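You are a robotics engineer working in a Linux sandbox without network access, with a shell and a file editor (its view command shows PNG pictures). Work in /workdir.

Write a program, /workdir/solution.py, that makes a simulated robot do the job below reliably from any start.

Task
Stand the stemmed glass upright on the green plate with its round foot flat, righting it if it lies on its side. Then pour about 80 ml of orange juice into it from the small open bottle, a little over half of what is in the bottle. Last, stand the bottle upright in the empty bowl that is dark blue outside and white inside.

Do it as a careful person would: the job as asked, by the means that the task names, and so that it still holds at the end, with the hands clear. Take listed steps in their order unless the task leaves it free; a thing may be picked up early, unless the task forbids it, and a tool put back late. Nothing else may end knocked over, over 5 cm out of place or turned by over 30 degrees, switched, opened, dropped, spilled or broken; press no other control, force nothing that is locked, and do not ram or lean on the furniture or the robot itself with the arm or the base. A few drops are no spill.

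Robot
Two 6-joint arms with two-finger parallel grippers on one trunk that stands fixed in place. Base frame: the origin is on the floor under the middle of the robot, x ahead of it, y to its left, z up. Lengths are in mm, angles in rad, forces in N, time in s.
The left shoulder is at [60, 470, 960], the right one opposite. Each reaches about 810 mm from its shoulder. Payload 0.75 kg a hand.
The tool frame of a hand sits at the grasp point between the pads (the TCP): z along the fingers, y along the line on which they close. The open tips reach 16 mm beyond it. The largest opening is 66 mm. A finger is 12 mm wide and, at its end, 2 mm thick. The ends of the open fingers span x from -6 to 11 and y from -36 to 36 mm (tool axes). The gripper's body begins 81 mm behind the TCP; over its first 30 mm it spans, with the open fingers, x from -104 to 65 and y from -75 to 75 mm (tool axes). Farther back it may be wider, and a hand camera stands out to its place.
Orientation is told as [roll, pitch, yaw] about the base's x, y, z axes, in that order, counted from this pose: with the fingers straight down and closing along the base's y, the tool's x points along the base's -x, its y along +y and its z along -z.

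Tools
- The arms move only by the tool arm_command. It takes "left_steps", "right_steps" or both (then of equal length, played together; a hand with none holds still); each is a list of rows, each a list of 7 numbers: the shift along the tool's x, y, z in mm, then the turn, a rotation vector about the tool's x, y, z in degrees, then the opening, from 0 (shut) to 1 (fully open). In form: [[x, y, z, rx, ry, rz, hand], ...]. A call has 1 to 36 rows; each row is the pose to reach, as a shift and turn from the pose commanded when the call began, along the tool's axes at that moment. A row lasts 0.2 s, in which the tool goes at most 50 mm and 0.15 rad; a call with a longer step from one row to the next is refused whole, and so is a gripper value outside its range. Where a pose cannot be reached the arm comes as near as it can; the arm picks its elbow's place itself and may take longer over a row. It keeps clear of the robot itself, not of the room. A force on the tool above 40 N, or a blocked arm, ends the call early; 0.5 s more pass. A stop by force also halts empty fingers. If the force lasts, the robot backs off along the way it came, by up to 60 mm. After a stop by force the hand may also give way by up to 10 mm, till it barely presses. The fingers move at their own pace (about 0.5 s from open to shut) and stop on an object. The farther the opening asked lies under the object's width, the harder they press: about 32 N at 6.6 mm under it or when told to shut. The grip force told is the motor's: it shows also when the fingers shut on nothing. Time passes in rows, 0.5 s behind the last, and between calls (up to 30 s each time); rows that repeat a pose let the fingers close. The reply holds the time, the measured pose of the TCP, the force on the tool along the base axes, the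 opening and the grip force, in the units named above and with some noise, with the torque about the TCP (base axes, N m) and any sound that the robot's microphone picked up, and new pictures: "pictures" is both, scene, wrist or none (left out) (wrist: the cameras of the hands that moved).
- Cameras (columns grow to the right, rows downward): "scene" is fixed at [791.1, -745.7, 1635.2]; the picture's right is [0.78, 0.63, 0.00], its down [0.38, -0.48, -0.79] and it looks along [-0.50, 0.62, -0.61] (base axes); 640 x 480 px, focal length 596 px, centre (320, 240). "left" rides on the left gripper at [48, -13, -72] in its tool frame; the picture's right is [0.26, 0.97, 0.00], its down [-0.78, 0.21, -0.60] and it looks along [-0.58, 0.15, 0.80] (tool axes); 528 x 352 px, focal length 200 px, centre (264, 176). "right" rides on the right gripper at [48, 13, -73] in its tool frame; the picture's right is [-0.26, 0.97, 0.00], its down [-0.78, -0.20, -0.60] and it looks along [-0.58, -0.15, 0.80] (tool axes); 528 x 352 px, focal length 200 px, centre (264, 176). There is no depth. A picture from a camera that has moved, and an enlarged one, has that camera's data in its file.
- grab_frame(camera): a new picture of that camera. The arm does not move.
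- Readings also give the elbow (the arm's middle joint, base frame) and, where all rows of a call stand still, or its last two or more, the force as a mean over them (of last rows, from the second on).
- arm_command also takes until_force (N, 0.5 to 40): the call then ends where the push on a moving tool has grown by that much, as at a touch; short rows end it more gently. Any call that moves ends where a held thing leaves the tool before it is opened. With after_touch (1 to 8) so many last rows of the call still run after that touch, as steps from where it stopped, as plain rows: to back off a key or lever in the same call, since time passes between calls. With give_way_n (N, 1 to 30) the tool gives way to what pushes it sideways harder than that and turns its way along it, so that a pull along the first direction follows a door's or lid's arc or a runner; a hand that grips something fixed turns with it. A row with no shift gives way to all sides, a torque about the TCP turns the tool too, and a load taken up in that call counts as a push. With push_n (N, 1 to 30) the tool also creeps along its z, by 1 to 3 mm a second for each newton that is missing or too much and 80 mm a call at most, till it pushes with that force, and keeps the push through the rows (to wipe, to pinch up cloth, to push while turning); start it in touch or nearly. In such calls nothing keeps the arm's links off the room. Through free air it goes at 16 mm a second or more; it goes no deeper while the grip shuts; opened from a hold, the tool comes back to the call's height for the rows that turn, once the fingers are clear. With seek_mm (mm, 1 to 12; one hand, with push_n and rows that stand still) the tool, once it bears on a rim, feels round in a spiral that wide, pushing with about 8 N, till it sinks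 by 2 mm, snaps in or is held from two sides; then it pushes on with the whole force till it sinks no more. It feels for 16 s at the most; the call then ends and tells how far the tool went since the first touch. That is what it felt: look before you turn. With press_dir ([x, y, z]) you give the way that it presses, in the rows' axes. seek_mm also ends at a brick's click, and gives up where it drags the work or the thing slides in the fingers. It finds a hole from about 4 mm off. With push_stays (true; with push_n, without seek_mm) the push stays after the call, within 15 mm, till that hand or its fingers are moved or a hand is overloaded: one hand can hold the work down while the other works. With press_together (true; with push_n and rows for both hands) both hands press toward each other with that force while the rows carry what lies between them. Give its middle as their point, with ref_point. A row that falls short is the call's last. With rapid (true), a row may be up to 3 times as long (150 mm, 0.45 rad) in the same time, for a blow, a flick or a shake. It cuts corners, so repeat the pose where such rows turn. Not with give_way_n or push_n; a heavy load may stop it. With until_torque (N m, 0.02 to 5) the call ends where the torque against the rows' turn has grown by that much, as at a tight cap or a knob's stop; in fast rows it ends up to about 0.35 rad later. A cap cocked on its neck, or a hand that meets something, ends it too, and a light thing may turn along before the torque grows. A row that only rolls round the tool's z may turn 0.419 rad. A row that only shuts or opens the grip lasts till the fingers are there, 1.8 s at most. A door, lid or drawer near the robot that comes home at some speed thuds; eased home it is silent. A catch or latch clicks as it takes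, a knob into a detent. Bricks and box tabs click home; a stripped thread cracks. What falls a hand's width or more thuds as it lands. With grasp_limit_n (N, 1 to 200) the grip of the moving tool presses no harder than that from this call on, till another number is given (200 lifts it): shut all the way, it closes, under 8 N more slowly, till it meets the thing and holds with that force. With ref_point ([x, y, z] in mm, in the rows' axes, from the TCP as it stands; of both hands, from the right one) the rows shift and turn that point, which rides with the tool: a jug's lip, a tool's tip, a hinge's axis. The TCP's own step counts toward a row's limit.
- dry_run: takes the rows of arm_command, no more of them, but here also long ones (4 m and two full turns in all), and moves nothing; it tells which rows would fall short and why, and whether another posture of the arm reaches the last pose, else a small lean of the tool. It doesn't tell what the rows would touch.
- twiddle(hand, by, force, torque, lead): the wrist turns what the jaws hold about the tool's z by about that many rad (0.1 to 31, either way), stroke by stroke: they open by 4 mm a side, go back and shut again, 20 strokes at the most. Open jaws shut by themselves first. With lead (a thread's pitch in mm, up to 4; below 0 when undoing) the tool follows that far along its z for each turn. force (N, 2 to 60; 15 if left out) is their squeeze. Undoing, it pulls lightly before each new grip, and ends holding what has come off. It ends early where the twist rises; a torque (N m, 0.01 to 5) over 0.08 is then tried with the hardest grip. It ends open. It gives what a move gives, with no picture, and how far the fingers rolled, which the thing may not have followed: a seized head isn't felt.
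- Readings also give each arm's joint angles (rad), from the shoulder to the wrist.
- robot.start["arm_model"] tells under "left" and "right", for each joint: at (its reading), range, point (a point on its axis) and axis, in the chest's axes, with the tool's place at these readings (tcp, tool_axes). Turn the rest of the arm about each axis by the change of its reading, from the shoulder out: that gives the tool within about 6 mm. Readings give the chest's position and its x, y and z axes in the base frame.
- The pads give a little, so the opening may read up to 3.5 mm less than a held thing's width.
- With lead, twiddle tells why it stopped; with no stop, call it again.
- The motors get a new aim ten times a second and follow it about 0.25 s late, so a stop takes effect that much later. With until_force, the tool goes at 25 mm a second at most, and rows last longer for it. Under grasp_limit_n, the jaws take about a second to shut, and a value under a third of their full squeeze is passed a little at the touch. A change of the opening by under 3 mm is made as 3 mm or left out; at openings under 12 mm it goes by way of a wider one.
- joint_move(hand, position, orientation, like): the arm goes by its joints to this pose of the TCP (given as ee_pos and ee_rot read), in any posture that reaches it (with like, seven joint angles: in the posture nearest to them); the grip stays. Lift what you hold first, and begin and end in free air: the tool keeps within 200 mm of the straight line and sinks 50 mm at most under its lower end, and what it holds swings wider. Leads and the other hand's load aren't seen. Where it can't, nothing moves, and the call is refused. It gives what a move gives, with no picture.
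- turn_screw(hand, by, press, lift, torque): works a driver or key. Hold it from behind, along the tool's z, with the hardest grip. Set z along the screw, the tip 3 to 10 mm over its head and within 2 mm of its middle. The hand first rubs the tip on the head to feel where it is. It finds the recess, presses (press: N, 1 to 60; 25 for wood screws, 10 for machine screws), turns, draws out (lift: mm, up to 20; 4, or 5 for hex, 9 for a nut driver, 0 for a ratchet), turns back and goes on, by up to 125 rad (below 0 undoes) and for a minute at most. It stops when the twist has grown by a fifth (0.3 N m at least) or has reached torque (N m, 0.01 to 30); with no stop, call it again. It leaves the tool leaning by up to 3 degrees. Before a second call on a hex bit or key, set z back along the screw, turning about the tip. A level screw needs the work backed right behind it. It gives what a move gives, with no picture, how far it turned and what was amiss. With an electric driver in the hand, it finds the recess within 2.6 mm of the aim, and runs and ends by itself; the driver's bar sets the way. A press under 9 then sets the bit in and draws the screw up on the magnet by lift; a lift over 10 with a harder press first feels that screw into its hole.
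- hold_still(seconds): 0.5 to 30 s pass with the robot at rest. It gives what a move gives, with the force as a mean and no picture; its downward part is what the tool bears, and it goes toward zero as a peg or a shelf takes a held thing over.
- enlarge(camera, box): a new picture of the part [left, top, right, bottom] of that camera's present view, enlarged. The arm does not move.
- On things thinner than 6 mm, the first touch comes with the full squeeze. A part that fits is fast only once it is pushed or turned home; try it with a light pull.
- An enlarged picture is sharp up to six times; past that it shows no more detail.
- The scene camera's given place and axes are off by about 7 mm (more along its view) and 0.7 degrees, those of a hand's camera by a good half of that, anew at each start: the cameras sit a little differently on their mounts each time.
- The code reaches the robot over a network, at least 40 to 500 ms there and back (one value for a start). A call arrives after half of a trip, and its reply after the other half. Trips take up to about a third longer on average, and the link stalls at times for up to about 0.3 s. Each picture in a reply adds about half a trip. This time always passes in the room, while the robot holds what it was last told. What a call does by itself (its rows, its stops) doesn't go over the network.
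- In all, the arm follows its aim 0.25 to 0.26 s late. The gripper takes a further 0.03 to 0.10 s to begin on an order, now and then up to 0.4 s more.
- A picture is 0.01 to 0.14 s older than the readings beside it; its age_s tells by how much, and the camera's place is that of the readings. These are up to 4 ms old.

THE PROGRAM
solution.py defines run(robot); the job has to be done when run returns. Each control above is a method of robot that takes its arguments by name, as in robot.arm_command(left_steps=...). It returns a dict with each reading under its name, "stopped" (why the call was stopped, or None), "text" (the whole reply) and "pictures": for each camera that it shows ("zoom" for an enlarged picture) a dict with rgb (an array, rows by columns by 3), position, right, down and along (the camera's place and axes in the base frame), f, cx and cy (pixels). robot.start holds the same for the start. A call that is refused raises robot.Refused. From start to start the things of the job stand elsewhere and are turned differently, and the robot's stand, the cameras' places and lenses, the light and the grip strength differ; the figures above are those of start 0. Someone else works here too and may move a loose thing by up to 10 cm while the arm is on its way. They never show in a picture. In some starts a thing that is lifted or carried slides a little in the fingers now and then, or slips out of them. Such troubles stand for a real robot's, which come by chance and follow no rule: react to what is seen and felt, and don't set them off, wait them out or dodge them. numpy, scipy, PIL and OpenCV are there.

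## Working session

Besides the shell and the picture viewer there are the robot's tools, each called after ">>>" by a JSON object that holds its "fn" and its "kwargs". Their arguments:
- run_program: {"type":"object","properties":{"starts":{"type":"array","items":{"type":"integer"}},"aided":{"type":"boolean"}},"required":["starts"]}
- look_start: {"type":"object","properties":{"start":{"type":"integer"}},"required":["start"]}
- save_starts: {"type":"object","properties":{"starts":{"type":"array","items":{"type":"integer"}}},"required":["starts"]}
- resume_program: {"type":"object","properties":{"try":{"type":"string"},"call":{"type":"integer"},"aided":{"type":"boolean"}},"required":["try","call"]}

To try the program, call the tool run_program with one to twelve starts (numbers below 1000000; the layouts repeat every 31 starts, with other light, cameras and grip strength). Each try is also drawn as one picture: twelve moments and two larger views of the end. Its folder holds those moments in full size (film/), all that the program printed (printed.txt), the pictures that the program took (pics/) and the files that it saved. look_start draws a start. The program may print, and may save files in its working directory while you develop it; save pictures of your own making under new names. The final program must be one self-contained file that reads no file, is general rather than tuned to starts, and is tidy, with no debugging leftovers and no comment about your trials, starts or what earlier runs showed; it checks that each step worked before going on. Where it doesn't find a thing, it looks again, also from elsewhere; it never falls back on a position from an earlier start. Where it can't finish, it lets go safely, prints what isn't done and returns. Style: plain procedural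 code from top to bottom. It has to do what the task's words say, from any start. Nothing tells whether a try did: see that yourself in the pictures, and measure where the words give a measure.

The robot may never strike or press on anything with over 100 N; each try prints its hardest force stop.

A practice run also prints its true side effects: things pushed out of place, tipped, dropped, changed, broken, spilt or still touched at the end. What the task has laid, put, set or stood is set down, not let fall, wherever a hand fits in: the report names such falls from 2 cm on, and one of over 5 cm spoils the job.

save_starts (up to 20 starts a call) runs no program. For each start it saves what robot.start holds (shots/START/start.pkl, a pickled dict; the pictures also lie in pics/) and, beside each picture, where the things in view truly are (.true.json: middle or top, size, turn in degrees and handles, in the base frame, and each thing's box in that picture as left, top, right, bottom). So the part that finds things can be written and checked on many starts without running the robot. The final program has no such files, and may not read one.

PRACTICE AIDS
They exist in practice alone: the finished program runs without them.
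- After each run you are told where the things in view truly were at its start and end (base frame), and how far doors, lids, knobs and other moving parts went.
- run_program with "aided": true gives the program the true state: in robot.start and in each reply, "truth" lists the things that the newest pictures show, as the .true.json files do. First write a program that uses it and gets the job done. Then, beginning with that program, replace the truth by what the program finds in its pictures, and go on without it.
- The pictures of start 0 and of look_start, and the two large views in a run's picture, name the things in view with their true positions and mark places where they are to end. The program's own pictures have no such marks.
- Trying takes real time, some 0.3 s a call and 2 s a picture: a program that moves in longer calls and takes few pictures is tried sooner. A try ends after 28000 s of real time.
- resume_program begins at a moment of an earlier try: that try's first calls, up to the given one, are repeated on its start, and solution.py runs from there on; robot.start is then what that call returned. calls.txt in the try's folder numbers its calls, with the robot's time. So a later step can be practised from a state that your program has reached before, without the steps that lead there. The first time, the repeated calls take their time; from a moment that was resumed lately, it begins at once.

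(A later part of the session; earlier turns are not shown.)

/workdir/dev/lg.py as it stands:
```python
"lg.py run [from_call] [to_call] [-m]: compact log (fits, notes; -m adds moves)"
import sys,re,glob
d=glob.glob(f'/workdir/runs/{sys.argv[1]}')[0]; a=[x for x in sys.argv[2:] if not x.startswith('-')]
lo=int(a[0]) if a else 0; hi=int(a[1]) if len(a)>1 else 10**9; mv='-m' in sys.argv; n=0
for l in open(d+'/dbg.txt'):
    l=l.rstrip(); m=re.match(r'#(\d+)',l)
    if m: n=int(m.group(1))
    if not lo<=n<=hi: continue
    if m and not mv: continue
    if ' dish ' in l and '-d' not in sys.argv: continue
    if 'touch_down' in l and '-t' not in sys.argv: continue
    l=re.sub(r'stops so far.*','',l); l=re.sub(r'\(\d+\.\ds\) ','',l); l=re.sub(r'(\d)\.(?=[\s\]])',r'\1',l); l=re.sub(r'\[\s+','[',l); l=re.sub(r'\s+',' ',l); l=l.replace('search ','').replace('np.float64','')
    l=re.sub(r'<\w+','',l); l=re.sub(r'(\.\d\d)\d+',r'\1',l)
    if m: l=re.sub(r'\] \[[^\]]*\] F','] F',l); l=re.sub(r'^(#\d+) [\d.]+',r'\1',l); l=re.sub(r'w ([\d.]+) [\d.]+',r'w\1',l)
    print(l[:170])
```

>>> {"fn": "run_program", "kwargs": {"starts": [805939,582926,834989,81907,492752,774326,265804,37459,509,147946,673368,595807], "aided": false}}

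```text
start 805939: the program ran to its end; ended at 388 s after 234 calls; force stops 0; side effects: none; picture: runs/043_start805939/film.png
truly, at the start (base frame, mm): coupe glass middle [474.0, -345.0, 957.0], turned -126.0 degrees; side plate middle [448.0, -182.0, 910.0], turned -172.0 degrees; juice bottle middle [452.0, 269.0, 964.0], turned 9.0 degrees; cereal bowl middle [456.0, 80.0, 934.0], turned 72.0 degrees; lid middle [480.0, -480.0, 1007.0], turned -90.0 degrees; tea tin middle [480.0, -480.0, 956.0], turned -90.0 degrees; bottle cap middle [570.0, 290.0, 908.0], turned -90.0 degrees
truly, at the end (base frame, mm): coupe glass middle [451.0, -184.0, 983.0], turned -156.0 degrees; side plate middle [448.0, -182.0, 910.0], turned -172.0 degrees; juice bottle middle [455.0, 79.0, 972.0], turned -41.0 degrees; cereal bowl middle [456.0, 80.0, 934.0], turned 72.0 degrees; lid middle [480.0, -480.0, 1007.0], turned -90.0 degrees; tea tin middle [480.0, -480.0, 956.0], turned -90.0 degrees; bottle cap middle [570.0, 290.0, 908.0], turned -90.0 degrees
truly, parts that move: toaster browning dial turns from 0 (shut) to 250 (open) degrees: 100 at the start, 100 to 100 on the way, 100 at the end; top drawer slides from 0 (shut) to 475 (open) mm: 0 at the start, 0 to 0 on the way, 0 at the end; spray rocker turns from 12 (shut) to 0 (open) degrees: 0 at the start, 0 to 0 on the way, 0 at the end; spray head slides from 0 (shut) to 150 (open) mm: -0 at the start, -0 to -0 on the way, -0 at the end
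Done: the glass stands on the plate with about 81 ml in it, the bottle in the bowl.

start 582926: the program ran to its end; ended at 504 s after 284 calls; force stops 0; side effects: none; picture: runs/043_start582926/film.png
truly, at the start (base frame, mm): coupe glass middle [517.0, -382.0, 948.0], turned -160.0 degrees; side plate middle [548.0, -180.0, 910.0], turned 72.0 degrees; juice bottle middle [460.0, 274.0, 964.0], turned -48.0 degrees; cereal bowl middle [565.0, 60.0, 934.0], turned -90.0 degrees; lid middle [530.0, -530.0, 1007.0], turned -90.0 degrees; tea tin middle [530.0, -530.0, 956.0], turned -90.0 degrees
truly, at the end (base frame, mm): coupe glass middle [543.0, -176.0, 983.0], turned -164.0 degrees; side plate middle [548.0, -180.0, 910.0], turned 72.0 degrees; juice bottle middle [567.0, 57.0, 972.0], turned -41.0 degrees; cereal bowl middle [565.0, 60.0, 934.0], turned -90.0 degrees
truly, parts that move: spray rocker turns from 12 (shut) to 0 (open) degrees: 0 at the start, 0 to 0 on the way, 0 at the end; spray head slides from 0 (shut) to 150 (open) mm: -0 at the start, -0 to -0 on the way, -0 at the end; pause button slides from 3 (shut) to 0 (open) mm: -0 at the start, -0 to -0 on the way, -0 at the end; top drawer slides from 0 (shut) to 475 (open) mm: 0 at the start, 0 to 0 on the way, 0 at the end; toaster browning dial turns from 0 (shut) to 250 (open) degrees: 100 at the start, 100 to 100 on the way, 100 at the end; strainer knob slides from 0 (shut) to 4 (open) mm: 0 at the start, 0 to 0 on the way, 0 at the end
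Done: the glass stands on the plate with about 83 ml in it, the bottle in the bowl.

start 834989: the program ran to its end; ended at 387 s after 220 calls; force stops 0; side effects: none; picture: runs/043_start834989/film.png
truly, at the start (base frame, mm): coupe glass middle [486.0, -342.0, 957.0], turned -58.0 degrees; side plate middle [501.0, -182.0, 910.0], turned 48.0 degrees; juice bottle middle [379.0, 214.0, 964.0], turned -155.0 degrees; cereal bowl middle [515.0, 110.0, 934.0], turned -90.0 degrees; lid middle [480.0, -480.0, 1007.0], turned -90.0 degrees; tea tin middle [480.0, -480.0, 956.0], turned -90.0 degrees; bottle cap middle [570.0, 290.0, 908.0], turned -90.0 degrees
truly, at the end (base frame, mm): coupe glass middle [506.0, -184.0, 983.0], turned -135.0 degrees; side plate middle [501.0, -182.0, 910.0], turned 48.0 degrees; juice bottle middle [513.0, 107.0, 972.0], turned -125.0 degrees; cereal bowl middle [515.0, 110.0, 934.0], turned -90.0 degrees; lid middle [480.0, -480.0, 1007.0], turned -90.0 degrees; tea tin middle [480.0, -480.0, 956.0], turned -90.0 degrees; bottle cap middle [570.0, 290.0, 908.0], turned -90.0 degrees
truly, parts that move: spray rocker turns from 12 (shut) to 0 (open) degrees: 0 at the start, 0 to 0 on the way, 0 at the end; spray head slides from 0 (shut) to 150 (open) mm: -0 at the start, -0 to -0 on the way, -0 at the end; strainer knob slides from 0 (shut) to 4 (open) mm: 0 at the start, 0 to 0 on the way, 0 at the end
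Done: the glass stands on the plate with about 81 ml in it, the bottle in the bowl.

start 81907: the program ran to its end; ended at 142 s after 64 calls; force stops 0; side effects: none; picture: runs/043_start81907/film.png
truly, at the start (base frame, mm): coupe glass middle [481.0, -444.0, 948.0], turned -44.0 degrees; side plate middle [514.0, -257.0, 910.0], turned 53.0 degrees; juice bottle middle [374.0, 174.0, 964.0], turned -93.0 degrees; cereal bowl middle [515.0, 10.0, 934.0], turned -90.0 degrees; lid middle [480.0, -580.0, 1007.0], turned -90.0 degrees; tea tin middle [480.0, -580.0, 956.0], turned -90.0 degrees; tea towel middle [483.0, 720.0, 903.0], its own corners [[369.0, 553.0, 901.0], [374.0, 555.0, 903.0], [373.0, 562.0, 904.0], [373.0, 566.0, 906.0]], 27% lying open
truly, at the end (base frame, mm): coupe glass middle [481.0, -444.0, 948.0], turned -44.0 degrees; side plate middle [514.0, -257.0, 910.0], turned 53.0 degrees; juice bottle middle [374.0, 174.0, 964.0], turned -93.0 degrees; cereal bowl middle [515.0, 10.0, 934.0], turned -90.0 degrees; lid middle [480.0, -580.0, 1007.0], turned -90.0 degrees; bottle cap middle [570.0, 190.0, 908.0], turned -90.0 degrees
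While standing the glass on the plate: a place lies beyond the right arm's reach.
While standing the glass on the plate: a place lies beyond the right arm's reach.
While standing the glass on the plate: a place lies beyond the right arm's reach.
While standing the glass on the plate: a place lies beyond the right arm's reach.
Not done: standing the glass on the plate, pouring the juice, standing the bottle in the bowl. About 0 ml are poured.

start 492752: the program ran to its end; ended at 366 s after 219 calls; force stops 0; side effects: none; picture: runs/043_start492752/film.png
truly, at the start (base frame, mm): coupe glass middle [467.0, -332.0, 948.0], turned -160.0 degrees; side plate middle [458.0, -121.0, 910.0], turned -176.0 degrees; juice bottle middle [419.0, 245.0, 964.0], turned -143.0 degrees; cereal bowl middle [515.0, 110.0, 934.0], turned -90.0 degrees; lid middle [480.0, -480.0, 1007.0], turned -90.0 degrees; tea tin middle [480.0, -480.0, 956.0], turned -90.0 degrees; bottle cap middle [570.0, 290.0, 908.0], turned -90.0 degrees
truly, at the end (base frame, mm): coupe glass middle [460.0, -123.0, 983.0], turned -156.0 degrees; side plate middle [458.0, -121.0, 910.0], turned -176.0 degrees; juice bottle middle [515.0, 107.0, 972.0], turned -127.0 degrees; cereal bowl middle [515.0, 110.0, 934.0], turned -90.0 degrees; lid middle [480.0, -480.0, 1007.0], turned -90.0 degrees; tea tin middle [480.0, -480.0, 956.0], turned -90.0 degrees; bottle cap middle [570.0, 290.0, 908.0], turned -90.0 degrees
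truly, parts that move: spray rocker turns from 12 (shut) to 0 (open) degrees: 0 at the start, 0 to 0 on the way, 0 at the end; spray head slides from 0 (shut) to 150 (open) mm: -0 at the start, -0 to -0 on the way, -0 at the end
Done: the glass stands on the plate with about 81 ml in it, the bottle in the bowl.

start 774326: the program ran to its end; ended at 458 s after 231 calls; force stops 0; side effects: none; picture: runs/043_start774326/film.png
truly, at the start (base frame, mm): coupe glass middle [467.0, -332.0, 948.0], turned -160.0 degrees; side plate middle [459.0, -132.0, 910.0], turned 110.0 degrees; juice bottle middle [430.0, 276.0, 964.0], turned -36.0 degrees; cereal bowl middle [515.0, 110.0, 934.0], turned -90.0 degrees; lid middle [480.0, -480.0, 1007.0], turned -90.0 degrees; tea tin middle [480.0, -480.0, 956.0], turned -90.0 degrees; bottle cap middle [570.0, 290.0, 908.0], turned -90.0 degrees
truly, at the end (base frame, mm): coupe glass middle [460.0, -133.0, 983.0], turned -156.0 degrees; side plate middle [459.0, -132.0, 910.0], turned 110.0 degrees; juice bottle middle [520.0, 111.0, 972.0], turned -38.0 degrees; cereal bowl middle [517.0, 111.0, 934.0], turned -93.0 degrees; lid middle [480.0, -480.0, 1007.0], turned -90.0 degrees; tea tin middle [480.0, -480.0, 956.0], turned -90.0 degrees; bottle cap middle [570.0, 290.0, 908.0], turned -90.0 degrees
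truly, parts that move: spray rocker turns from 12 (shut) to 0 (open) degrees: 0 at the start, 0 to 0 on the way, 0 at the end; spray head slides from 0 (shut) to 150 (open) mm: -0 at the start, -0 to -0 on the way, -0 at the end; strainer knob slides from 0 (shut) to 4 (open) mm: 0 at the start, 0 to 0 on the way, 0 at the end
Done: the glass stands on the plate with about 83 ml in it, the bottle in the bowl.

start 265804: the program ran to its end; ended at 463 s after 261 calls; force stops 0; side effects: none; picture: runs/043_start265804/film.png
truly, at the start (base frame, mm): coupe glass middle [534.0, -397.0, 957.0], turned -60.0 degrees; side plate middle [555.0, -237.0, 910.0], turned 23.0 degrees; juice bottle middle [497.0, 263.0, 964.0], turned 151.0 degrees; cereal bowl middle [528.0, 86.0, 934.0], turned 113.0 degrees; lid middle [530.0, -530.0, 1007.0], turned -90.0 degrees; tea tin middle [530.0, -530.0, 956.0], turned -90.0 degrees
truly, at the end (base frame, mm): coupe glass middle [560.0, -239.0, 983.0], turned -133.0 degrees; side plate middle [556.0, -237.0, 910.0], turned 23.0 degrees; juice bottle middle [529.0, 83.0, 972.0], turned 142.0 degrees; cereal bowl middle [528.0, 86.0, 934.0], turned 113.0 degrees; lid middle [530.0, -530.0, 1007.0], turned -90.0 degrees
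truly, parts that move: spray rocker turns from 12 (shut) to 0 (open) degrees: 0 at the start, 0 to 0 on the way, 0 at the end; spray head slides from 0 (shut) to 150 (open) mm: -0 at the start, -0 to -0 on the way, -0 at the end; top drawer slides from 0 (shut) to 475 (open) mm: 0 at the start, 0 to 0 on the way, 0 at the end; toaster browning dial turns from 0 (shut) to 250 (open) degrees: 100 at the start, 100 to 100 on the way, 100 at the end; pause button slides from 3 (shut) to 0 (open) mm: -0 at the start, -0 to -0 on the way, -0 at the end
Done: the glass stands on the plate with about 78 ml in it, the bottle in the bowl.

start 37459: the program ran to its end; ended at 424 s after 203 calls; force stops 0; side effects: none; picture: runs/043_start37459/film.png
truly, at the start (base frame, mm): coupe glass middle [456.0, -419.0, 951.0], turned -160.0 degrees; side plate middle [461.0, -308.0, 910.0], turned 13.0 degrees; juice bottle middle [377.0, 153.0, 964.0], turned 7.0 degrees; cereal bowl middle [515.0, 10.0, 934.0], turned -90.0 degrees; lid middle [480.0, -580.0, 1007.0], turned -90.0 degrees; tea tin middle [480.0, -580.0, 956.0], turned -90.0 degrees; tea towel middle [483.0, 720.0, 903.0], its own corners [[369.0, 553.0, 901.0], [374.0, 555.0, 903.0], [373.0, 562.0, 904.0], [373.0, 566.0, 906.0]], 27% lying open
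truly, at the end (base frame, mm): coupe glass middle [464.0, -313.0, 983.0], turned 173.0 degrees; side plate middle [461.0, -308.0, 910.0], turned 13.0 degrees; juice bottle middle [516.0, 9.0, 972.0], turned 46.0 degrees; cereal bowl middle [515.0, 10.0, 934.0], turned -90.0 degrees; lid middle [480.0, -580.0, 1007.0], turned -90.0 degrees; bottle cap middle [570.0, 190.0, 908.0], turned -90.0 degrees
truly, parts that move: spray rocker turns from 12 (shut) to 0 (open) degrees: 0 at the start, 0 to 0 on the way, 0 at the end; spray head slides from 0 (shut) to 150 (open) mm: -0 at the start, -0 to -0 on the way, -0 at the end; pause button slides from 3 (shut) to 0 (open) mm: -0 at the start, -0 to -0 on the way, -0 at the end; strainer knob slides from 0 (shut) to 4 (open) mm: 0 at the start, 0 to 0 on the way, 0 at the end
Done: the glass stands on the plate with about 79 ml in it, the bottle in the bowl.

start 509: the program ran to its end; ended at 387 s after 206 calls; force stops 0; side effects: none; picture: runs/043_start509/film.png
truly, at the start (base frame, mm): coupe glass middle [429.0, -367.0, 952.0], turned -114.0 degrees; side plate middle [442.0, -256.0, 910.0], turned 21.0 degrees; juice bottle middle [366.0, 193.0, 964.0], turned 140.0 degrees; cereal bowl middle [410.0, -39.0, 934.0], turned -179.0 degrees; lid middle [430.0, -530.0, 1007.0], turned -90.0 degrees; tea tin middle [430.0, -530.0, 956.0], turned -90.0 degrees; tea towel middle [433.0, 770.0, 903.0], its own corners [[319.0, 603.0, 901.0], [324.0, 605.0, 903.0], [323.0, 612.0, 904.0], [323.0, 616.0, 906.0]], 27% lying open; slice of bread middle [666.0, 507.0, 926.0]; slice of bread middle [664.0, 510.0, 913.0]; bread plate middle [665.0, 510.0, 910.0], turned -90.0 degrees
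truly, at the end (base frame, mm): coupe glass middle [443.0, -260.0, 983.0], turned -159.0 degrees; side plate middle [442.0, -256.0, 910.0], turned 21.0 degrees; juice bottle middle [413.0, -36.0, 972.0], turned 125.0 degrees; cereal bowl middle [410.0, -39.0, 934.0], turned -179.0 degrees; lid middle [430.0, -530.0, 1007.0], turned -90.0 degrees; tea tin middle [430.0, -530.0, 956.0], turned -90.0 degrees; bottle cap middle [520.0, 240.0, 908.0], turned -90.0 degrees
truly, parts that move: spray rocker turns from 12 (shut) to 0 (open) degrees: 0 at the start, 0 to 0 on the way, 0 at the end; spray head slides from 0 (shut) to 150 (open) mm: -0 at the start, -0 to -0 on the way, -0 at the end
Done: the glass stands on the plate with about 78 ml in it, the bottle in the bowl.

start 147946: the program ran to its end; ended at 509 s after 278 calls; force stops 0; side effects: none; picture: runs/043_start147946/film.png
truly, at the start (base frame, mm): coupe glass middle [501.0, -350.0, 958.0], turned -23.0 degrees; side plate middle [510.0, -191.0, 910.0], turned -111.0 degrees; juice bottle middle [506.0, 319.0, 964.0], turned -28.0 degrees; cereal bowl middle [442.0, 140.0, 934.0], turned -32.0 degrees; lid middle [480.0, -480.0, 1007.0], turned -90.0 degrees; tea tin middle [480.0, -480.0, 956.0], turned -90.0 degrees; bottle cap middle [570.0, 290.0, 908.0], turned -90.0 degrees
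truly, at the end (base frame, mm): coupe glass middle [512.0, -191.0, 983.0], turned -119.0 degrees; side plate middle [510.0, -191.0, 910.0], turned -111.0 degrees; juice bottle middle [441.0, 139.0, 972.0], turned -42.0 degrees; cereal bowl middle [442.0, 140.0, 934.0], turned -33.0 degrees; lid middle [480.0, -480.0, 1007.0], turned -90.0 degrees; tea tin middle [480.0, -480.0, 956.0], turned -90.0 degrees; bottle cap middle [570.0, 290.0, 908.0], turned -90.0 degrees
truly, parts that move: spray rocker turns from 12 (shut) to 0 (open) degrees: 0 at the start, 0 to 0 on the way, 0 at the end; pause button slides from 3 (shut) to 0 (open) mm: -0 at the start, -0 to -0 on the way, -0 at the end; spray head slides from 0 (shut) to 150 (open) mm: -0 at the start, -0 to -0 on the way, -0 at the end; tap spout turns from -29 (shut) to 75 (open) degrees: -29.3 at the start, -29.3 to -29.3 on the way, -29.3 at the end; toaster browning dial turns from 0 (shut) to 250 (open) degrees: 100 at the start, 100 to 100 on the way, 100 at the end; top drawer slides from 0 (shut) to 475 (open) mm: 0 at the start, 0 to 0 on the way, 0 at the end
While standing the bottle in the bowl: the bottle did not come to its place by the bowl.
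Done: the glass stands on the plate with about 81 ml in it, the bottle in the bowl.

start 673368: the program ran to its end; ended at 395 s after 208 calls; force stops 0; side effects: none; picture: runs/043_start673368/film.png
truly, at the start (base frame, mm): coupe glass middle [417.0, -382.0, 948.0], turned -160.0 degrees; side plate middle [458.0, -194.0, 910.0], turned 26.0 degrees; juice bottle middle [349.0, 239.0, 964.0], turned 51.0 degrees; cereal bowl middle [485.0, 73.0, 934.0], turned -64.0 degrees; lid middle [430.0, -530.0, 1007.0], turned -90.0 degrees; tea tin middle [430.0, -530.0, 956.0], turned -90.0 degrees; bottle cap middle [520.0, 240.0, 908.0], turned -90.0 degrees; tea towel middle [433.0, 770.0, 903.0], its own corners [[319.0, 603.0, 901.0], [324.0, 605.0, 903.0], [323.0, 612.0, 904.0], [323.0, 616.0, 906.0]], 27% lying open; slice of bread middle [666.0, 507.0, 926.0]; slice of bread middle [664.0, 510.0, 913.0]; bread plate middle [665.0, 510.0, 910.0], turned -90.0 degrees
truly, at the end (base frame, mm): coupe glass middle [461.0, -195.0, 983.0], turned -162.0 degrees; side plate middle [458.0, -194.0, 910.0], turned 26.0 degrees; juice bottle middle [486.0, 71.0, 972.0], turned 47.0 degrees; cereal bowl middle [485.0, 73.0, 934.0], turned -64.0 degrees; lid middle [430.0, -530.0, 1007.0], turned -90.0 degrees; tea tin middle [430.0, -530.0, 956.0], turned -90.0 degrees; bottle cap middle [520.0, 240.0, 908.0], turned -90.0 degrees
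truly, parts that move: spray rocker turns from 12 (shut) to 0 (open) degrees: 0 at the start, 0 to 0 on the way, 0 at the end; pause button slides from 3 (shut) to 0 (open) mm: -0 at the start, -0 to -0 on the way, -0 at the end; spray head slides from 0 (shut) to 150 (open) mm: -0 at the start, -0 to -0 on the way, -0 at the end; strainer knob slides from 0 (shut) to 4 (open) mm: 0 at the start, 0 to 0 on the way, 0 at the end
Done: the glass stands on the plate with about 77 ml in it, the bottle in the bowl.

start 595807: the program ran to its end; ended at 380 s after 209 calls; force stops 0; side effects: none; picture: runs/043_start595807/film.png
truly, at the start (base frame, mm): coupe glass middle [471.0, -340.0, 957.0], turned -132.0 degrees; side plate middle [466.0, -172.0, 910.0], turned -43.0 degrees; juice bottle middle [467.0, 286.0, 964.0], turned 166.0 degrees; cereal bowl middle [534.0, 147.0, 934.0], turned -171.0 degrees; lid middle [480.0, -480.0, 1007.0], turned -90.0 degrees; tea tin middle [480.0, -480.0, 956.0], turned -90.0 degrees; bottle cap middle [570.0, 290.0, 908.0], turned -90.0 degrees
truly, at the end (base frame, mm): coupe glass middle [468.0, -173.0, 983.0], turned -159.0 degrees; side plate middle [466.0, -172.0, 910.0], turned -43.0 degrees; juice bottle middle [534.0, 144.0, 972.0], turned 146.0 degrees; cereal bowl middle [534.0, 147.0, 934.0], turned -171.0 degrees; lid middle [480.0, -480.0, 1007.0], turned -90.0 degrees; tea tin middle [480.0, -480.0, 956.0], turned -90.0 degrees; bottle cap middle [570.0, 290.0, 908.0], turned -90.0 degrees
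truly, parts that move: spray head slides from 0 (shut) to 150 (open) mm: -0 at the start, -0 to -0 on the way, -0 at the end; toaster browning dial turns from 0 (shut) to 250 (open) degrees: 100 at the start, 100 to 100 on the way, 100 at the end; top drawer slides from 0 (shut) to 475 (open) mm: 0 at the start, 0 to 0 on the way, 0 at the end
Done: the glass stands on the plate with about 83 ml in it, the bottle in the bowl.
```

```bash
cd /workdir && python dev/lg.py 043_start81907 | cut -c1-200 | head -60
```

```text
 v2 seek_glass glass [487.6 -528.2 946 ] tilt 84.6 az 92 yaw 10.5 level 0.0 m 0.42 (2.2s)
 v3 seek_glass glass [534.7 -367.1 947.7] tilt 80.7 az 178 yaw 89.9 level 0.0 m 0.08 (2.1s)
 v4 seek_glass glass [488.2 -529.6 948.3] tilt 83.7 az 92 yaw 10.7 level 0.0 m 0.42 (2.1s)
 v5 seek_glass glass [517 -327.6 878.2] tilt 81.9 az -170 yaw 10.0 level 0.0 m 0.09 (1.9s)
 v6 seek_glass glass [747.8 -339.2 896.1] tilt 1.7 az 79 yaw 90.0 level 0.0 m 0.11 (2.1s)
 v7 seek_glass glass [356.1 -468.9 884.1] tilt 76.3 az -179 yaw 0.1 level 0.0 m -0.08 (2.0s)
 v8 seek_glass glass [283.2 -242.2 937.3] tilt 80.4 az -100 yaw 79.9 level 0.0 m -0.00 (2.1s)
 v9 seek_glass glass [765.3 -472.3 927.5] tilt 78.7 az 169 yaw 80.0 level 0.0 m -0.01 (2.3s)
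 v10 seek_glass glass [712.7 -256.9 927.9] tilt 79.8 az 10 yaw 10.1 level 0.0 m 0.11 (2.0s)
 v11 seek_glass glass [58.3 -324.8 921.7] tilt 82.1 az -41 yaw 50.4 level 0.0 m -0.01 (2.0s)
 v12 seek_glass glass [542 -643.4 957.5] tilt 80.8 az 172 yaw 80.2 level 0.0 m -0.02 (2.2s)
 v13 seek_glass glass [588.4 -50.1 899.8] tilt 77.0 az 179 yaw 89.8 level 0.0 m 0.09 (2.0s)
 v14 seek_glass glass [818.7 -315.6 955.9] tilt 81.0 az -6 yaw 79.9 level 0.0 m 0.20 (2.4s)
!! While standing the glass on the plate: a place lies beyond the right arm's reach.
 v16 seek_glass glass [487.8 -529 947.2] tilt 84.0 az 92 yaw 10.5 level 0.0 m 0.43 (2.0s)
 v17 seek_glass glass [486.9 -528.3 946.6] tilt 80.2 az 99 yaw 10.0 level 0.0 m 0.17 (2.1s)
 v18 seek_glass glass [488.2 -529.7 948.3] tilt 83.7 az 92 yaw 10.8 level 0.0 m 0.40 (2.3s)
 v19 seek_glass glass [517.4 -328.7 880.7] tilt 81.7 az -170 yaw 10.0 level 0.0 m 0.08 (1.9s)
 v20 seek_glass glass [728.9 -223.2 902.2] tilt 82.6 az -92 yaw 89.9 level 0.0 m 0.09 (2.2s)
 v21 seek_glass glass [339.7 -593.5 889.8] tilt 80.8 az 10 yaw 10.0 level 0.0 m -0.09 (2.2s)
 v22 seek_glass glass [328.6 -237.9 931.5] tilt 82.7 az -61 yaw 29.8 level 0.0 m 0.03 (2.0s)
 v23 seek_glass glass [764.9 -470 921.8] tilt 77.5 az 170 yaw 80.1 level 0.0 m 0.00 (2.3s)
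 v24 seek_glass glass [712.2 -244.6 897.5] tilt 80.0 az 12 yaw 10.1 level 0.0 m 0.18 (2.3s)
 v25 seek_glass glass [49.5 -447.9 910.7] tilt 80.3 az -49 yaw 40.0 level 0.0 m 0.02 (2.1s)
 v26 seek_glass glass [474.6 -729.4 960.6] tilt 82.4 az 81 yaw 80.2 level 0.0 m -0.02 (2.3s)
 v27 seek_glass glass [587.8 -48.6 897.2] tilt 77.1 az 179 yaw 89.7 level 0.0 m 0.08 (2.3s)
 v28 seek_glass glass [752.5 -321.9 974.4] tilt 81.4 az 0 yaw 89.9 level 0.0 m 0.22 (1.9s)
!! While standing the glass on the plate: a place lies beyond the right arm's reach.
 v30 seek_glass glass [487.8 -528.9 947.2] tilt 84.1 az 92 yaw 10.6 level 0.0 m 0.43 (1.9s)
 v31 seek_glass glass [487.1 -528.4 946.9] tilt 80.1 az 99 yaw 10.0 level 0.0 m 0.17 (2.2s)
 v32 seek_glass glass [488.2 -529.7 948.4] tilt 83.7 az 92 yaw 10.7 level 0.0 m 0.40 (2.4s)
 v33 seek_glass glass [517.4 -328.6 880.1] tilt 81.8 az -170 yaw 10.0 level 0.0 m 0.08 (2.1s)
 v34 seek_glass glass [754.2 -247.8 935.7] tilt 76.6 az -93 yaw 89.6 level 0.0 m 0.09 (2.3s)
 v35 seek_glass glass [349.2 -463.7 859.3] tilt 75.0 az -179 yaw 0.1 level 0.0 m -0.11 (2.4s)
 v36 seek_glass glass [327.6 -236.3 927.6] tilt 82.7 az -61 yaw 29.8 level 0.0 m 0.03 (2.1s)
 v37 seek_glass glass [765 -470.8 921.9] tilt 77.6 az 170 yaw 80.1 level 0.0 m -0.01 (2.2s)
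 v38 seek_glass glass [712.2 -244.3 897.2] tilt 79.8 az 12 yaw 10.1 level 0.0 m 0.18 (2.1s)
 v39 seek_glass glass [56.4 -449.5 922.7] tilt 79.2 az -51 yaw 39.9 level 0.0 m 0.03 (2.2s)
 v40 seek_glass glass [543.5 -643.5 963.1] tilt 80.8 az 172 yaw 80.2 level 0.0 m -0.01 (2.5s)
 v41 seek_glass glass [461 -3.1 976.5] tilt 80.7 az -16 yaw 70.4 level 0.0 m -0.06 (2.2s)
 v42 seek_glass glass [752.4 -322.5 976.2] tilt 81.3 az -0 yaw 89.9 level 0.0 m 0.24 (2.4s)
!! While standing the glass on the plate: a place lies beyond the right arm's reach.
 v44 seek_glass glass [487.8 -528.9 947.2] tilt 84.3 az 92 yaw 10.2 level 0.0 m 0.42 (2.2s)
 v45 seek_glass glass [486.6 -527.8 944.2] tilt 80.4 az 99 yaw 10.0 level 0.0 m 0.16 (2.3s)
 v46 seek_glass glass [488.2 -529.7 948.6] tilt 83.7 az 92 yaw 10.7 level 0.0 m 0.40 (2.4s)
 v47 seek_glass glass [517.1 -328.2 879 ] tilt 81.8 az -170 yaw 10.0 level 0.0 m 0.08 (2.5s)
 v48 seek_glass glass [728.8 -223.4 901.4] tilt 81.9 az -92 yaw 89.9 level 0.0 m 0.08 (2.3s)
 v49 seek_glass glass [349.2 -463.1 859.2] tilt 75.0 az -179 yaw 0.1 level 0.0 m -0.10 (2.3s)
 v50 seek_glass glass [331.5 -242.1 938.6] tilt 81.8 az -60 yaw 29.9 level 0.0 m 0.02 (2.2s)
 v51 seek_glass glass [795.5 -450.1 941.1] tilt 82.4 az -171 yaw 10.2 level 0.0 m 0.01 (2.5s)
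 v52 seek_glass glass [712.7 -256.5 927.1] tilt 79.8 az 10 yaw 10.1 level 0.0 m 0.11 (2.0s)
 v53 seek_glass glass [49.1 -447.5 910.1] tilt 81.3 az -49 yaw 40.0 level 0.0 m 0.02 (1.6s)
 v54 seek_glass glass [540.9 -642.5 952.6] tilt 81.2 az 172 yaw 80.2 level 0.0 m -0.02 (2.4s)
 v55 seek_glass glass [461.1 -2.5 976.9] tilt 80.8 az -16 yaw 70.3 level 0.0 m -0.05 (2.2s)
 v56 seek_glass glass [818.6 -316 956.7] tilt 81.0 az -6 yaw 79.9 level 0.0 m 0.20 (2.4s)
!! While standing the glass on the plate: a place lies beyond the right arm's reach.
!! Not done: standing the glass on the plate, pouring the juice, standing the bottle in the bowl. About 0 ml are poured.
```

View /workdir/runs/043_start81907/film.png

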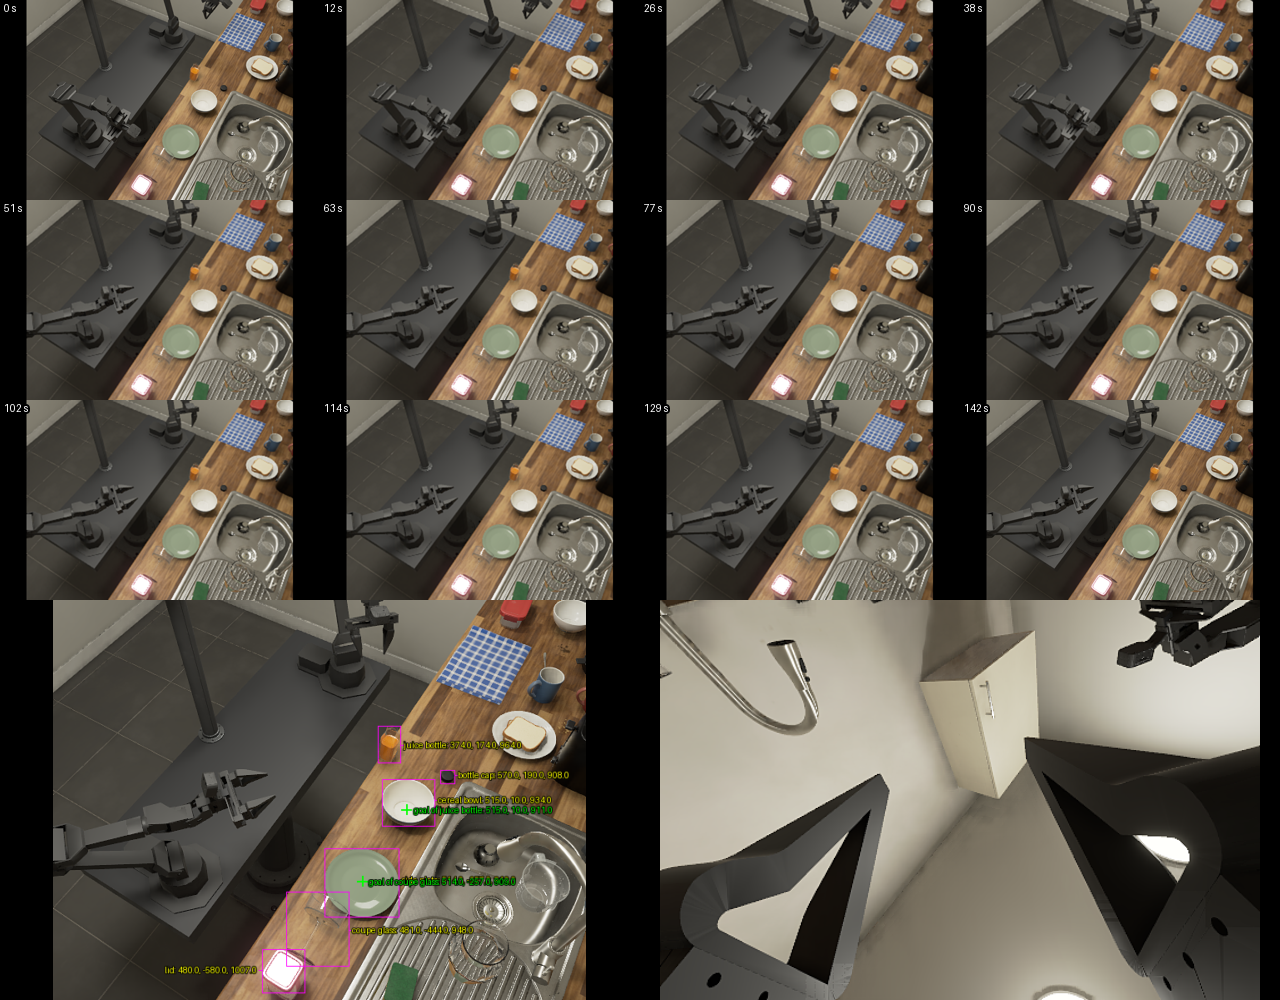

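```bash
cd /workdir && for r in runs/026_* runs/033_* runs/037_* runs/038_* runs/039* runs/04[0-3]_*; do printf "%s:" ${r#runs/}; grep -E "seek_glass" $r/dbg.txt | grep search | head -5 | sed -E 's/.* m (-?[0-9.]+) .*/ \1/' | tr -d '\n'; printf " | "; done; echo; python dev/lg.py 043_start147946 | grep -n -A75 "HELD bottle" | cut -c1-175 | grep -vE "^[0-9]+-#.*(travel|rest)" | head -70
```

```text
026_start0: 0.29 | 026_start10: 0.46 | 026_start12: 0.32 | 026_start14: 0.44 | 026_start16: 0.42 | 026_start17: 0.58 | 026_start18: 0.48 | 026_start5: 0.38 | 026_start6: 0.54 | 026_start7: 0.34 | 026_start8: 0.56 | 026_start9: 0.42 | 033_start10: 0.46 | 033_start16: 0.42 | 033_start19: 0.58 | 033_start7: 0.34 | 037_start21: 0.52 | 037_start22: 0.43 | 037_start23: 0.46 | 037_start24: 0.52 | 037_start26: 0.33 0.53 | 037_start27: 0.65 | 037_start28: 0.52 | 037_start29: 0.31 | 037_start30: 0.23 | 038_start23: 0.46 | 038_start24: 0.52 | 038_start28: 0.52 | 039_start23: 0.46 0.62 0.15 0.09 0.10 | 039_start5: 0.38 0.22 | 040_start3: 0.48 0.49 -0.01 0.02 0.06 | 040_start9: 0.42 0.42 0.02 -0.07 -0.03 | 041_start23: 0.46 | 042_start259535: 0.49 | 042_start364259: 0.53 | 042_start632803: 0.62 | 042_start662405: 0.38 | 042_start701422: 0.28 | 042_start751651: 0.44 | 042_start753554: 0.52 | 042_start807810: 0.70 | 042_start854878: 0.43 | 042_start957423: 0.61 | 043_start147946: 0.45 | 043_start265804: 0.33 | 043_start37459: 0.52 | 043_start492752: 0.54 | 043_start509: 0.56 | 043_start582926: 0.68 | 043_start595807: 0.50 | 043_start673368: 0.67 | 043_start774326: 0.59 | 043_start805939: 0.54 | 043_start81907: 0.42 0.08 0.42 0.09 0.11 | 043_start834989: 0.36 | 
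66: HELD bottle tcp in thing [-0 0 85.4] dip 52.4 lean 0.0
67- v68 steer bottle [438 169.6 999.5] tilt 2.7 az -47 yaw 45.7 level 27.8 m 0.79 (0.8s)
68- v70 steer bottle [441.7 142.8 989.2] tilt 1.4 az 131 yaw 48.2 level 27.8 m 0.79 (0.7s)
69- v72 steer bottle [443.4 151.8 983 ] tilt 1.0 az -43 yaw 49.0 level 27.8 m 0.75 (0.8s)
70- v74 steer bottle [454 162.5 927.6] tilt 0.2 az -4 yaw 50.4 level 27.8 m 0.74 (0.8s)
71- v76 steer bottle [439 145.9 943.7] tilt 1.3 az -49 yaw 47.7 level 27.8 m 0.77 (0.7s)
72- v78 steer bottle [453.4 160.4 931.6] tilt 0.4 az 164 yaw 51.7 level 27.8 m 0.81 (0.8s)
73- v80 steer bottle [437.9 143.8 947.9] tilt 0.2 az 6 yaw 48.8 level 27.8 m 0.73 (0.9s)
74- v82 steer bottle [453.2 161.8 932 ] tilt 0.6 az -9 yaw 50.4 level 27.8 m 0.77 (1.0s)
75- v84 steer bottle [438.7 141.4 945.9] tilt 0.5 az 173 yaw 47.1 level 27.8 m 0.75 (0.9s)
76- v86 steer bottle [453 159 934.3] tilt 0.7 az 141 yaw 51.1 level 27.8 m 0.75 (0.8s)
77-!! While standing the bottle in the bowl: the bottle did not come to its place by the bowl.
78: HELD bottle tcp in thing [-0 0 85.4] dip 52.4 lean 0.0
79- v89 steer bottle [427.2 158.9 1005.9] tilt 4.3 az -32 yaw 49.0 level 27.8 m 0.69 (1.0s)
80- v91 steer bottle [449.5 154.7 983.4] tilt 2.0 az 162 yaw 51.0 level 27.8 m 0.76 (1.0s)
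81- v93 steer bottle [445.6 155.7 936.5] tilt 0.6 az 16 yaw 49.5 level 27.8 m 0.76 (0.9s)
82- touch -5.7 aim [-0.9 -0.2 -3.5]
83- v95 bottle_in_bowl bottle [443.9 150.5 908 ] tilt 0.1 az 52 yaw 50.6 level 22.9 m 0.63 (0.6s)
84-!! Done: the glass stands on the plate with about 81 ml in it, the bottle in the bowl.
```

```bash
cd /workdir && grep -A62 "HELD bottle" runs/043_start147946/dbg.txt | head -64 | cut -c1-170 | sed -E 's/ w [0-9.]+ [0-9.]+//'
```

```text
   HELD bottle tcp in thing [-0.   0.  85.4] dip 52.4 lean 0.0
   v67 steer<stand_in dish bowl [445.2 151.2 903.2] tilt 2.1 az -91 yaw 90.0 level 0.0 m 0.00 (0.2s) 
   v68 steer<stand_in search bottle [438.  169.6 999.5] tilt 2.7 az -47 yaw 45.7 level 27.8 m 0.79 (0.8s) 
#193 387.2 settle<steer l at [ 432.8  124.5 1080.3] err [ 0.1  2.1 -2.9] [0.6 0.6 0.2] F [0. 0. 5.] q4,5 -0.00 0.81  
#194 388.4 settle<steer l at [ 431.9  122.6 1076.1] err [ 0.3  1.2 -2.8] [0.4 0.2 0.2] F [1. 1. 5.] q4,5 -0.01 0.79  
   v69 steer<stand_in dish bowl [445.3 151.6 899.8] tilt 0.2 az -128 yaw 90.0 level 0.0 m 0.00 (0.5s) 
   v70 steer<stand_in search bottle [441.7 142.8 989.2] tilt 1.4 az 131 yaw 48.2 level 27.8 m 0.79 (0.7s) 
#198 393.1 settle<steer l at [ 433.7  127.8 1069.7] err [-2.9 -0.8 -4.7] [ 0.3  0.3 -0.2] F [-8.  6.  1.] q4,5 -0.00 0.81  
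#199 394.2 settle<steer l at [ 436.2  130.7 1068.4] err [-3.3  0.1 -7.2] [ 0.7  0.4 -0.3] F [-11.  10.   0.] q4,5 -0.01 0.81  
   v71 steer<stand_in dish bowl [444.7 151.7 899.9] tilt 0.2 az 35 yaw 90.0 level 0.0 m 0.00 (0.5s) 
   v72 steer<stand_in search bottle [443.4 151.8 983. ] tilt 1.0 az -43 yaw 49.0 level 27.8 m 0.75 (0.8s) 
#203 400.0 settle<steer l at [ 437.7  130.4 1029.9] err [-2.1 -1.  -2.3] [ 0.5  0.5 -0.1] F [-2. -1.  6.] q4,5 -0.00 0.66  
#204 401.1 settle<steer l at [ 437.   132.1 1023.5] err [-1.9 -0.6 -4. ] [0.5 0.8 0. ] F [ 1. -2.  6.] q4,5 -0.00 0.64  
   v73 steer<stand_in dish bowl [445.2 151.9 900.2] tilt 0.3 az -143 yaw 90.0 level 0.0 m 0.00 (0.1s) 
   v74 steer<stand_in search bottle [454.  162.5 927.6] tilt 0.2 az -4 yaw 50.4 level 27.8 m 0.74 (0.8s) 
#208 405.7 settle<steer l at [ 429.1  124.3 1023.8] err [ -0.6   2.1 -15.5] [1.2 1.1 0.2] F [-4.  4. -0.] q4,5 -0.00 0.66  
#209 407.0 settle<steer l at [ 428.8  121.4 1031.6] err [  0.4   1.8 -18.7] [1.9 1.5 0.3] F [-3.  4. -2.] q4,5 -0.01 0.69  
   v75 steer<stand_in dish bowl [445.1 151.6 899.8] tilt 0.1 az 103 yaw 90.0 level 0.0 m 0.00 (0.1s) 
   v76 steer<stand_in search bottle [439.  145.9 943.7] tilt 1.3 az -49 yaw 47.7 level 27.8 m 0.77 (0.7s) 
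#213 411.3 settle<steer l at [ 433.4  124.7 1028.1] err [  0.2  -2.2 -18.2] [ 2.   1.7 -0.2] F [ 10. -10.   2.] q4,5 -0.01 0.65  
#214 412.6 settle<steer l at [ 434.   128.5 1024. ] err [  0.7  -2.1 -22.7] [ 1.8  2.1 -0. ] F [ 13. -14.   1.] q4,5 -0.00 0.63  
#215 413.8 settle<steer l at [ 434.   129.3 1027.2] err [  1.2  -1.2 -24.1] [ 1.8  2.1 -0.1] F [  9. -10.   0.] q4,5 0.01 0.63  
   v77 steer<stand_in dish bowl [445.3 151.2 899.9] tilt 0.0 az 106 yaw 90.0 level 0.0 m 0.00 (0.1s) 
   v78 steer<stand_in search bottle [453.4 160.4 931.6] tilt 0.4 az 164 yaw 51.7 level 27.8 m 0.81 (0.8s) 
#219 418.3 settle<steer l at [ 426.3  122.6 1033.6] err [  1.1   1.4 -25.6] [2.3 2.1 0.1] F [ 1. -1. -3.] q4,5 -0.00 0.67  
#220 419.5 settle<steer l at [ 426.2  120.9 1035.3] err [  0.9   2.2 -25.7] [2.3 2.2 0.1] F [ 2. -1.  0.] q4,5 0.00 0.67  
   v79 steer<stand_in dish bowl [445.4 151.2 900.2] tilt 0.0 az 149 yaw 90.0 level 0.0 m 0.00 (0.2s) 
   v80 steer<stand_in search bottle [437.9 143.8 947.9] tilt 0.2 az 6 yaw 48.8 level 27.8 m 0.73 (0.9s) 
#224 424.3 settle<steer l at [ 432.9  124.2 1037.6] err [  0.4  -1.9 -15. ] [ 1.5  1.4 -0.3] F [ 9. -9.  4.] q4,5 0.00 0.65  
#225 425.7 settle<steer l at [ 433.1  128.3 1031.2] err [  0.1  -1.6 -11.5] [ 1.   1.  -0.2] F [ 6. -6.  4.] q4,5 0.00 0.64  
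#226 426.9 settle<steer l at [ 433.   128.9 1029.9] err [-0.3 -0.6 -9.3] [ 0.7  0.7 -0.2] F [ 3. -5.  4.] q4,5 0.00 0.64  
   v81 steer<stand_in dish bowl [445.3 151.5 900.2] tilt 0.0 az -68 yaw 0.0 level 0.0 m 0.00 (0.2s) 
   v82 steer<stand_in search bottle [453.2 161.8 932. ] tilt 0.6 az -9 yaw 50.4 level 27.8 m 0.77 (1.0s) 
#230 431.6 settle<steer l at [ 424.4  121.5 1030.2] err [ -0.1   2.1 -16.3] [1.5 1.5 0.2] F [-4.  5. -2.] q4,5 0.00 0.65  
#231 432.8 settle<steer l at [ 424.6  119.5 1032. ] err [  0.4   2.7 -21.2] [1.9 1.9 0.2] F [ 1.  1. -1.] q4,5 0.00 0.65  
#232 434.0 settle<steer l at [ 425.3  117.7 1034.5] err [  1.6   1.4 -23.5] [1.9 2.  0.3] F [ 6. -4. -1.] q4,5 -0.00 0.64  
   v83 steer<stand_in dish bowl [445.4 151.  899.7] tilt 0.1 az 81 yaw 90.0 level 0.0 m 0.00 (0.2s) 
   v84 steer<stand_in search bottle [438.7 141.4 945.9] tilt 0.5 az 173 yaw 47.1 level 27.8 m 0.75 (0.9s) 
#236 438.7 settle<steer l at [ 431.2  123.9 1036.3] err [  0.   -1.9 -15.4] [ 1.5  1.3 -0.3] F [ 4. -4.  0.] q4,5 -0.00 0.64  
#237 440.0 settle<steer l at [ 432.3  127.4 1032. ] err [ -0.3  -1.6 -12. ] [1.1 1.2 0. ] F [ 6. -7.  2.] q4,5 -0.00 0.63  
   v85 steer<stand_in dish bowl [445.4 151.  899.7] tilt 0.0 az -49 yaw 0.0 level 0.0 m 0.00 (0.1s) 
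   v86 steer<stand_in search bottle [453.  159.  934.3] tilt 0.7 az 141 yaw 51.1 level 27.8 m 0.75 (0.8s) 
#241 444.7 settle<steer l at [ 425.4  121.7 1034.1] err [ -0.6   1.5 -15. ] [1.4 1.1 0.1] F [-4.  6. -2.] q4,5 -0.01 0.66  
#242 445.9 settle<steer l at [ 425.5  120.1 1038.1] err [ -0.7   2.5 -12.9] [1.3 1.  0.1] F [-5.  8.  0.] q4,5 -0.01 0.67  
!! While standing the bottle in the bowl: the bottle did not come to its place by the bowl.
#244 449.6 withdraw<recover r at [ 314.8  -51.  1144.8] err [ 0.4 -0.6 -8.2] [-0.9  0.4  0.1] F [ -6. -11. -10.] q4,5 0.00 1.17  
#245 453.1 glide_in_reach<withdraw r at [ 282.9 -102.7 1254.2] err [  4.2   6.6 -15.1] [-1.9  1.   0.2] F [ -1.  -1. -11.] q4,5 0.00 1.58  
#246 456.1 move_joints<rest r at [ 231.4 -257.8 1165.5] err [ 1.4  2.2 -4.5] [-0.7  0.8 -0. ] F [5. 6. 5.] q4,5 0.02 -0.21  
#247 458.5 glide_in_reach<recover l at [ 425.   117.7 1143.4] err [-1.2  0.1 -6.6] [ 0.6  0.7 -0.1] F [-12.  10. -10.] q4,5 0.01 1.06  
#248 460.3 move_joints<rest l at [ 233.4  296.4 1165.8] err [ 3.4 -3.6 -4.2] [0.7 0.4 0.1] F [ 4. -8.  6.] q4,5 -0.01 1.42  
   v87 seek_dish<stand_bottle dish bowl [428.5 137.8 900.9] tilt 0.9 az 31 yaw 90.0 level 0.0 m 0.00 (0.7s) 
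#250 463.2 move_joints<stand_bottle l at [ 425.  139. 1089.] err [-3.5  1.2 -8. ] [ 1.   1.1 -0.1] F [-11.   8.  -5.] q4,5 0.00 0.91  
#251 466.3 move_joints<watch r at [ 315.6  -49.8 1183.4] err [ 1.2  0.6 -6.6] [-0.8  0.2 -0.2] F [ -9. -16. -15.] q4,5 -0.00 1.59  
   HELD bottle tcp in thing [-0.   0.  85.4] dip 52.4 lean 0.0
   v88 steer<stand_in dish bowl [444.7 151.9 901.5] tilt 1.8 az -91 yaw 0.0 level 0.0 m 0.00 (0.6s) 
   v89 steer<stand_in search bottle [ 427.2  158.9 1005.9] tilt 4.3 az -32 yaw 49.0 level 27.8 m 0.69 (1.0s) 
#255 473.6 settle<steer l at [ 440.5  134.2 1073.4] err [-0.  -0.  -3.2] [0.4 0.4 0. ] F [ 0. -1.  6.] q4,5 -0.00 0.73  
#256 474.8 settle<steer l at [ 439.4  135.2 1069.6] err [ 0.8  0.2 -3. ] [ 0.4  0.1 -0.1] F [ 0. -1.  4.] q4,5 -0.00 0.73  
   v90 steer<stand_in dish bowl [444.5 151.9 900. ] tilt 0.1 az -1 yaw 90.0 level 0.0 m 0.00 (0.6s) 
   v91 steer<stand_in search bottle [449.5 154.7 983.4] tilt 2.0 az 162 yaw 51.0 level 27.8 m 0.76 (1.0s) 
#260 480.6 settle<steer l at [ 436.   132.7 1026.8] err [-0.4  1.4 -2. ] [0.3 0.5 0.1] F [-0. -1.  7.] q4,5 0.00 0.65  
   v92 steer<stand_in dish bowl [444.9 152.3 899.9] tilt 0.3 az -141 yaw 90.0 level 0.0 m 0.00 (0.2s) 
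   v93 steer<stand_in search bottle [445.6 155.7 936.5] tilt 0.6 az 16 yaw 49.5 level 27.8 m 0.76 (0.9s) 
#264 485.8 settle<stand_in l at [ 435.3  130.3 1007.2] err [ 0.4  2.6 -1.9] [0.4 0.2 0.1] F [0. 0. 6.] q4,5 -0.00 0.57  
```

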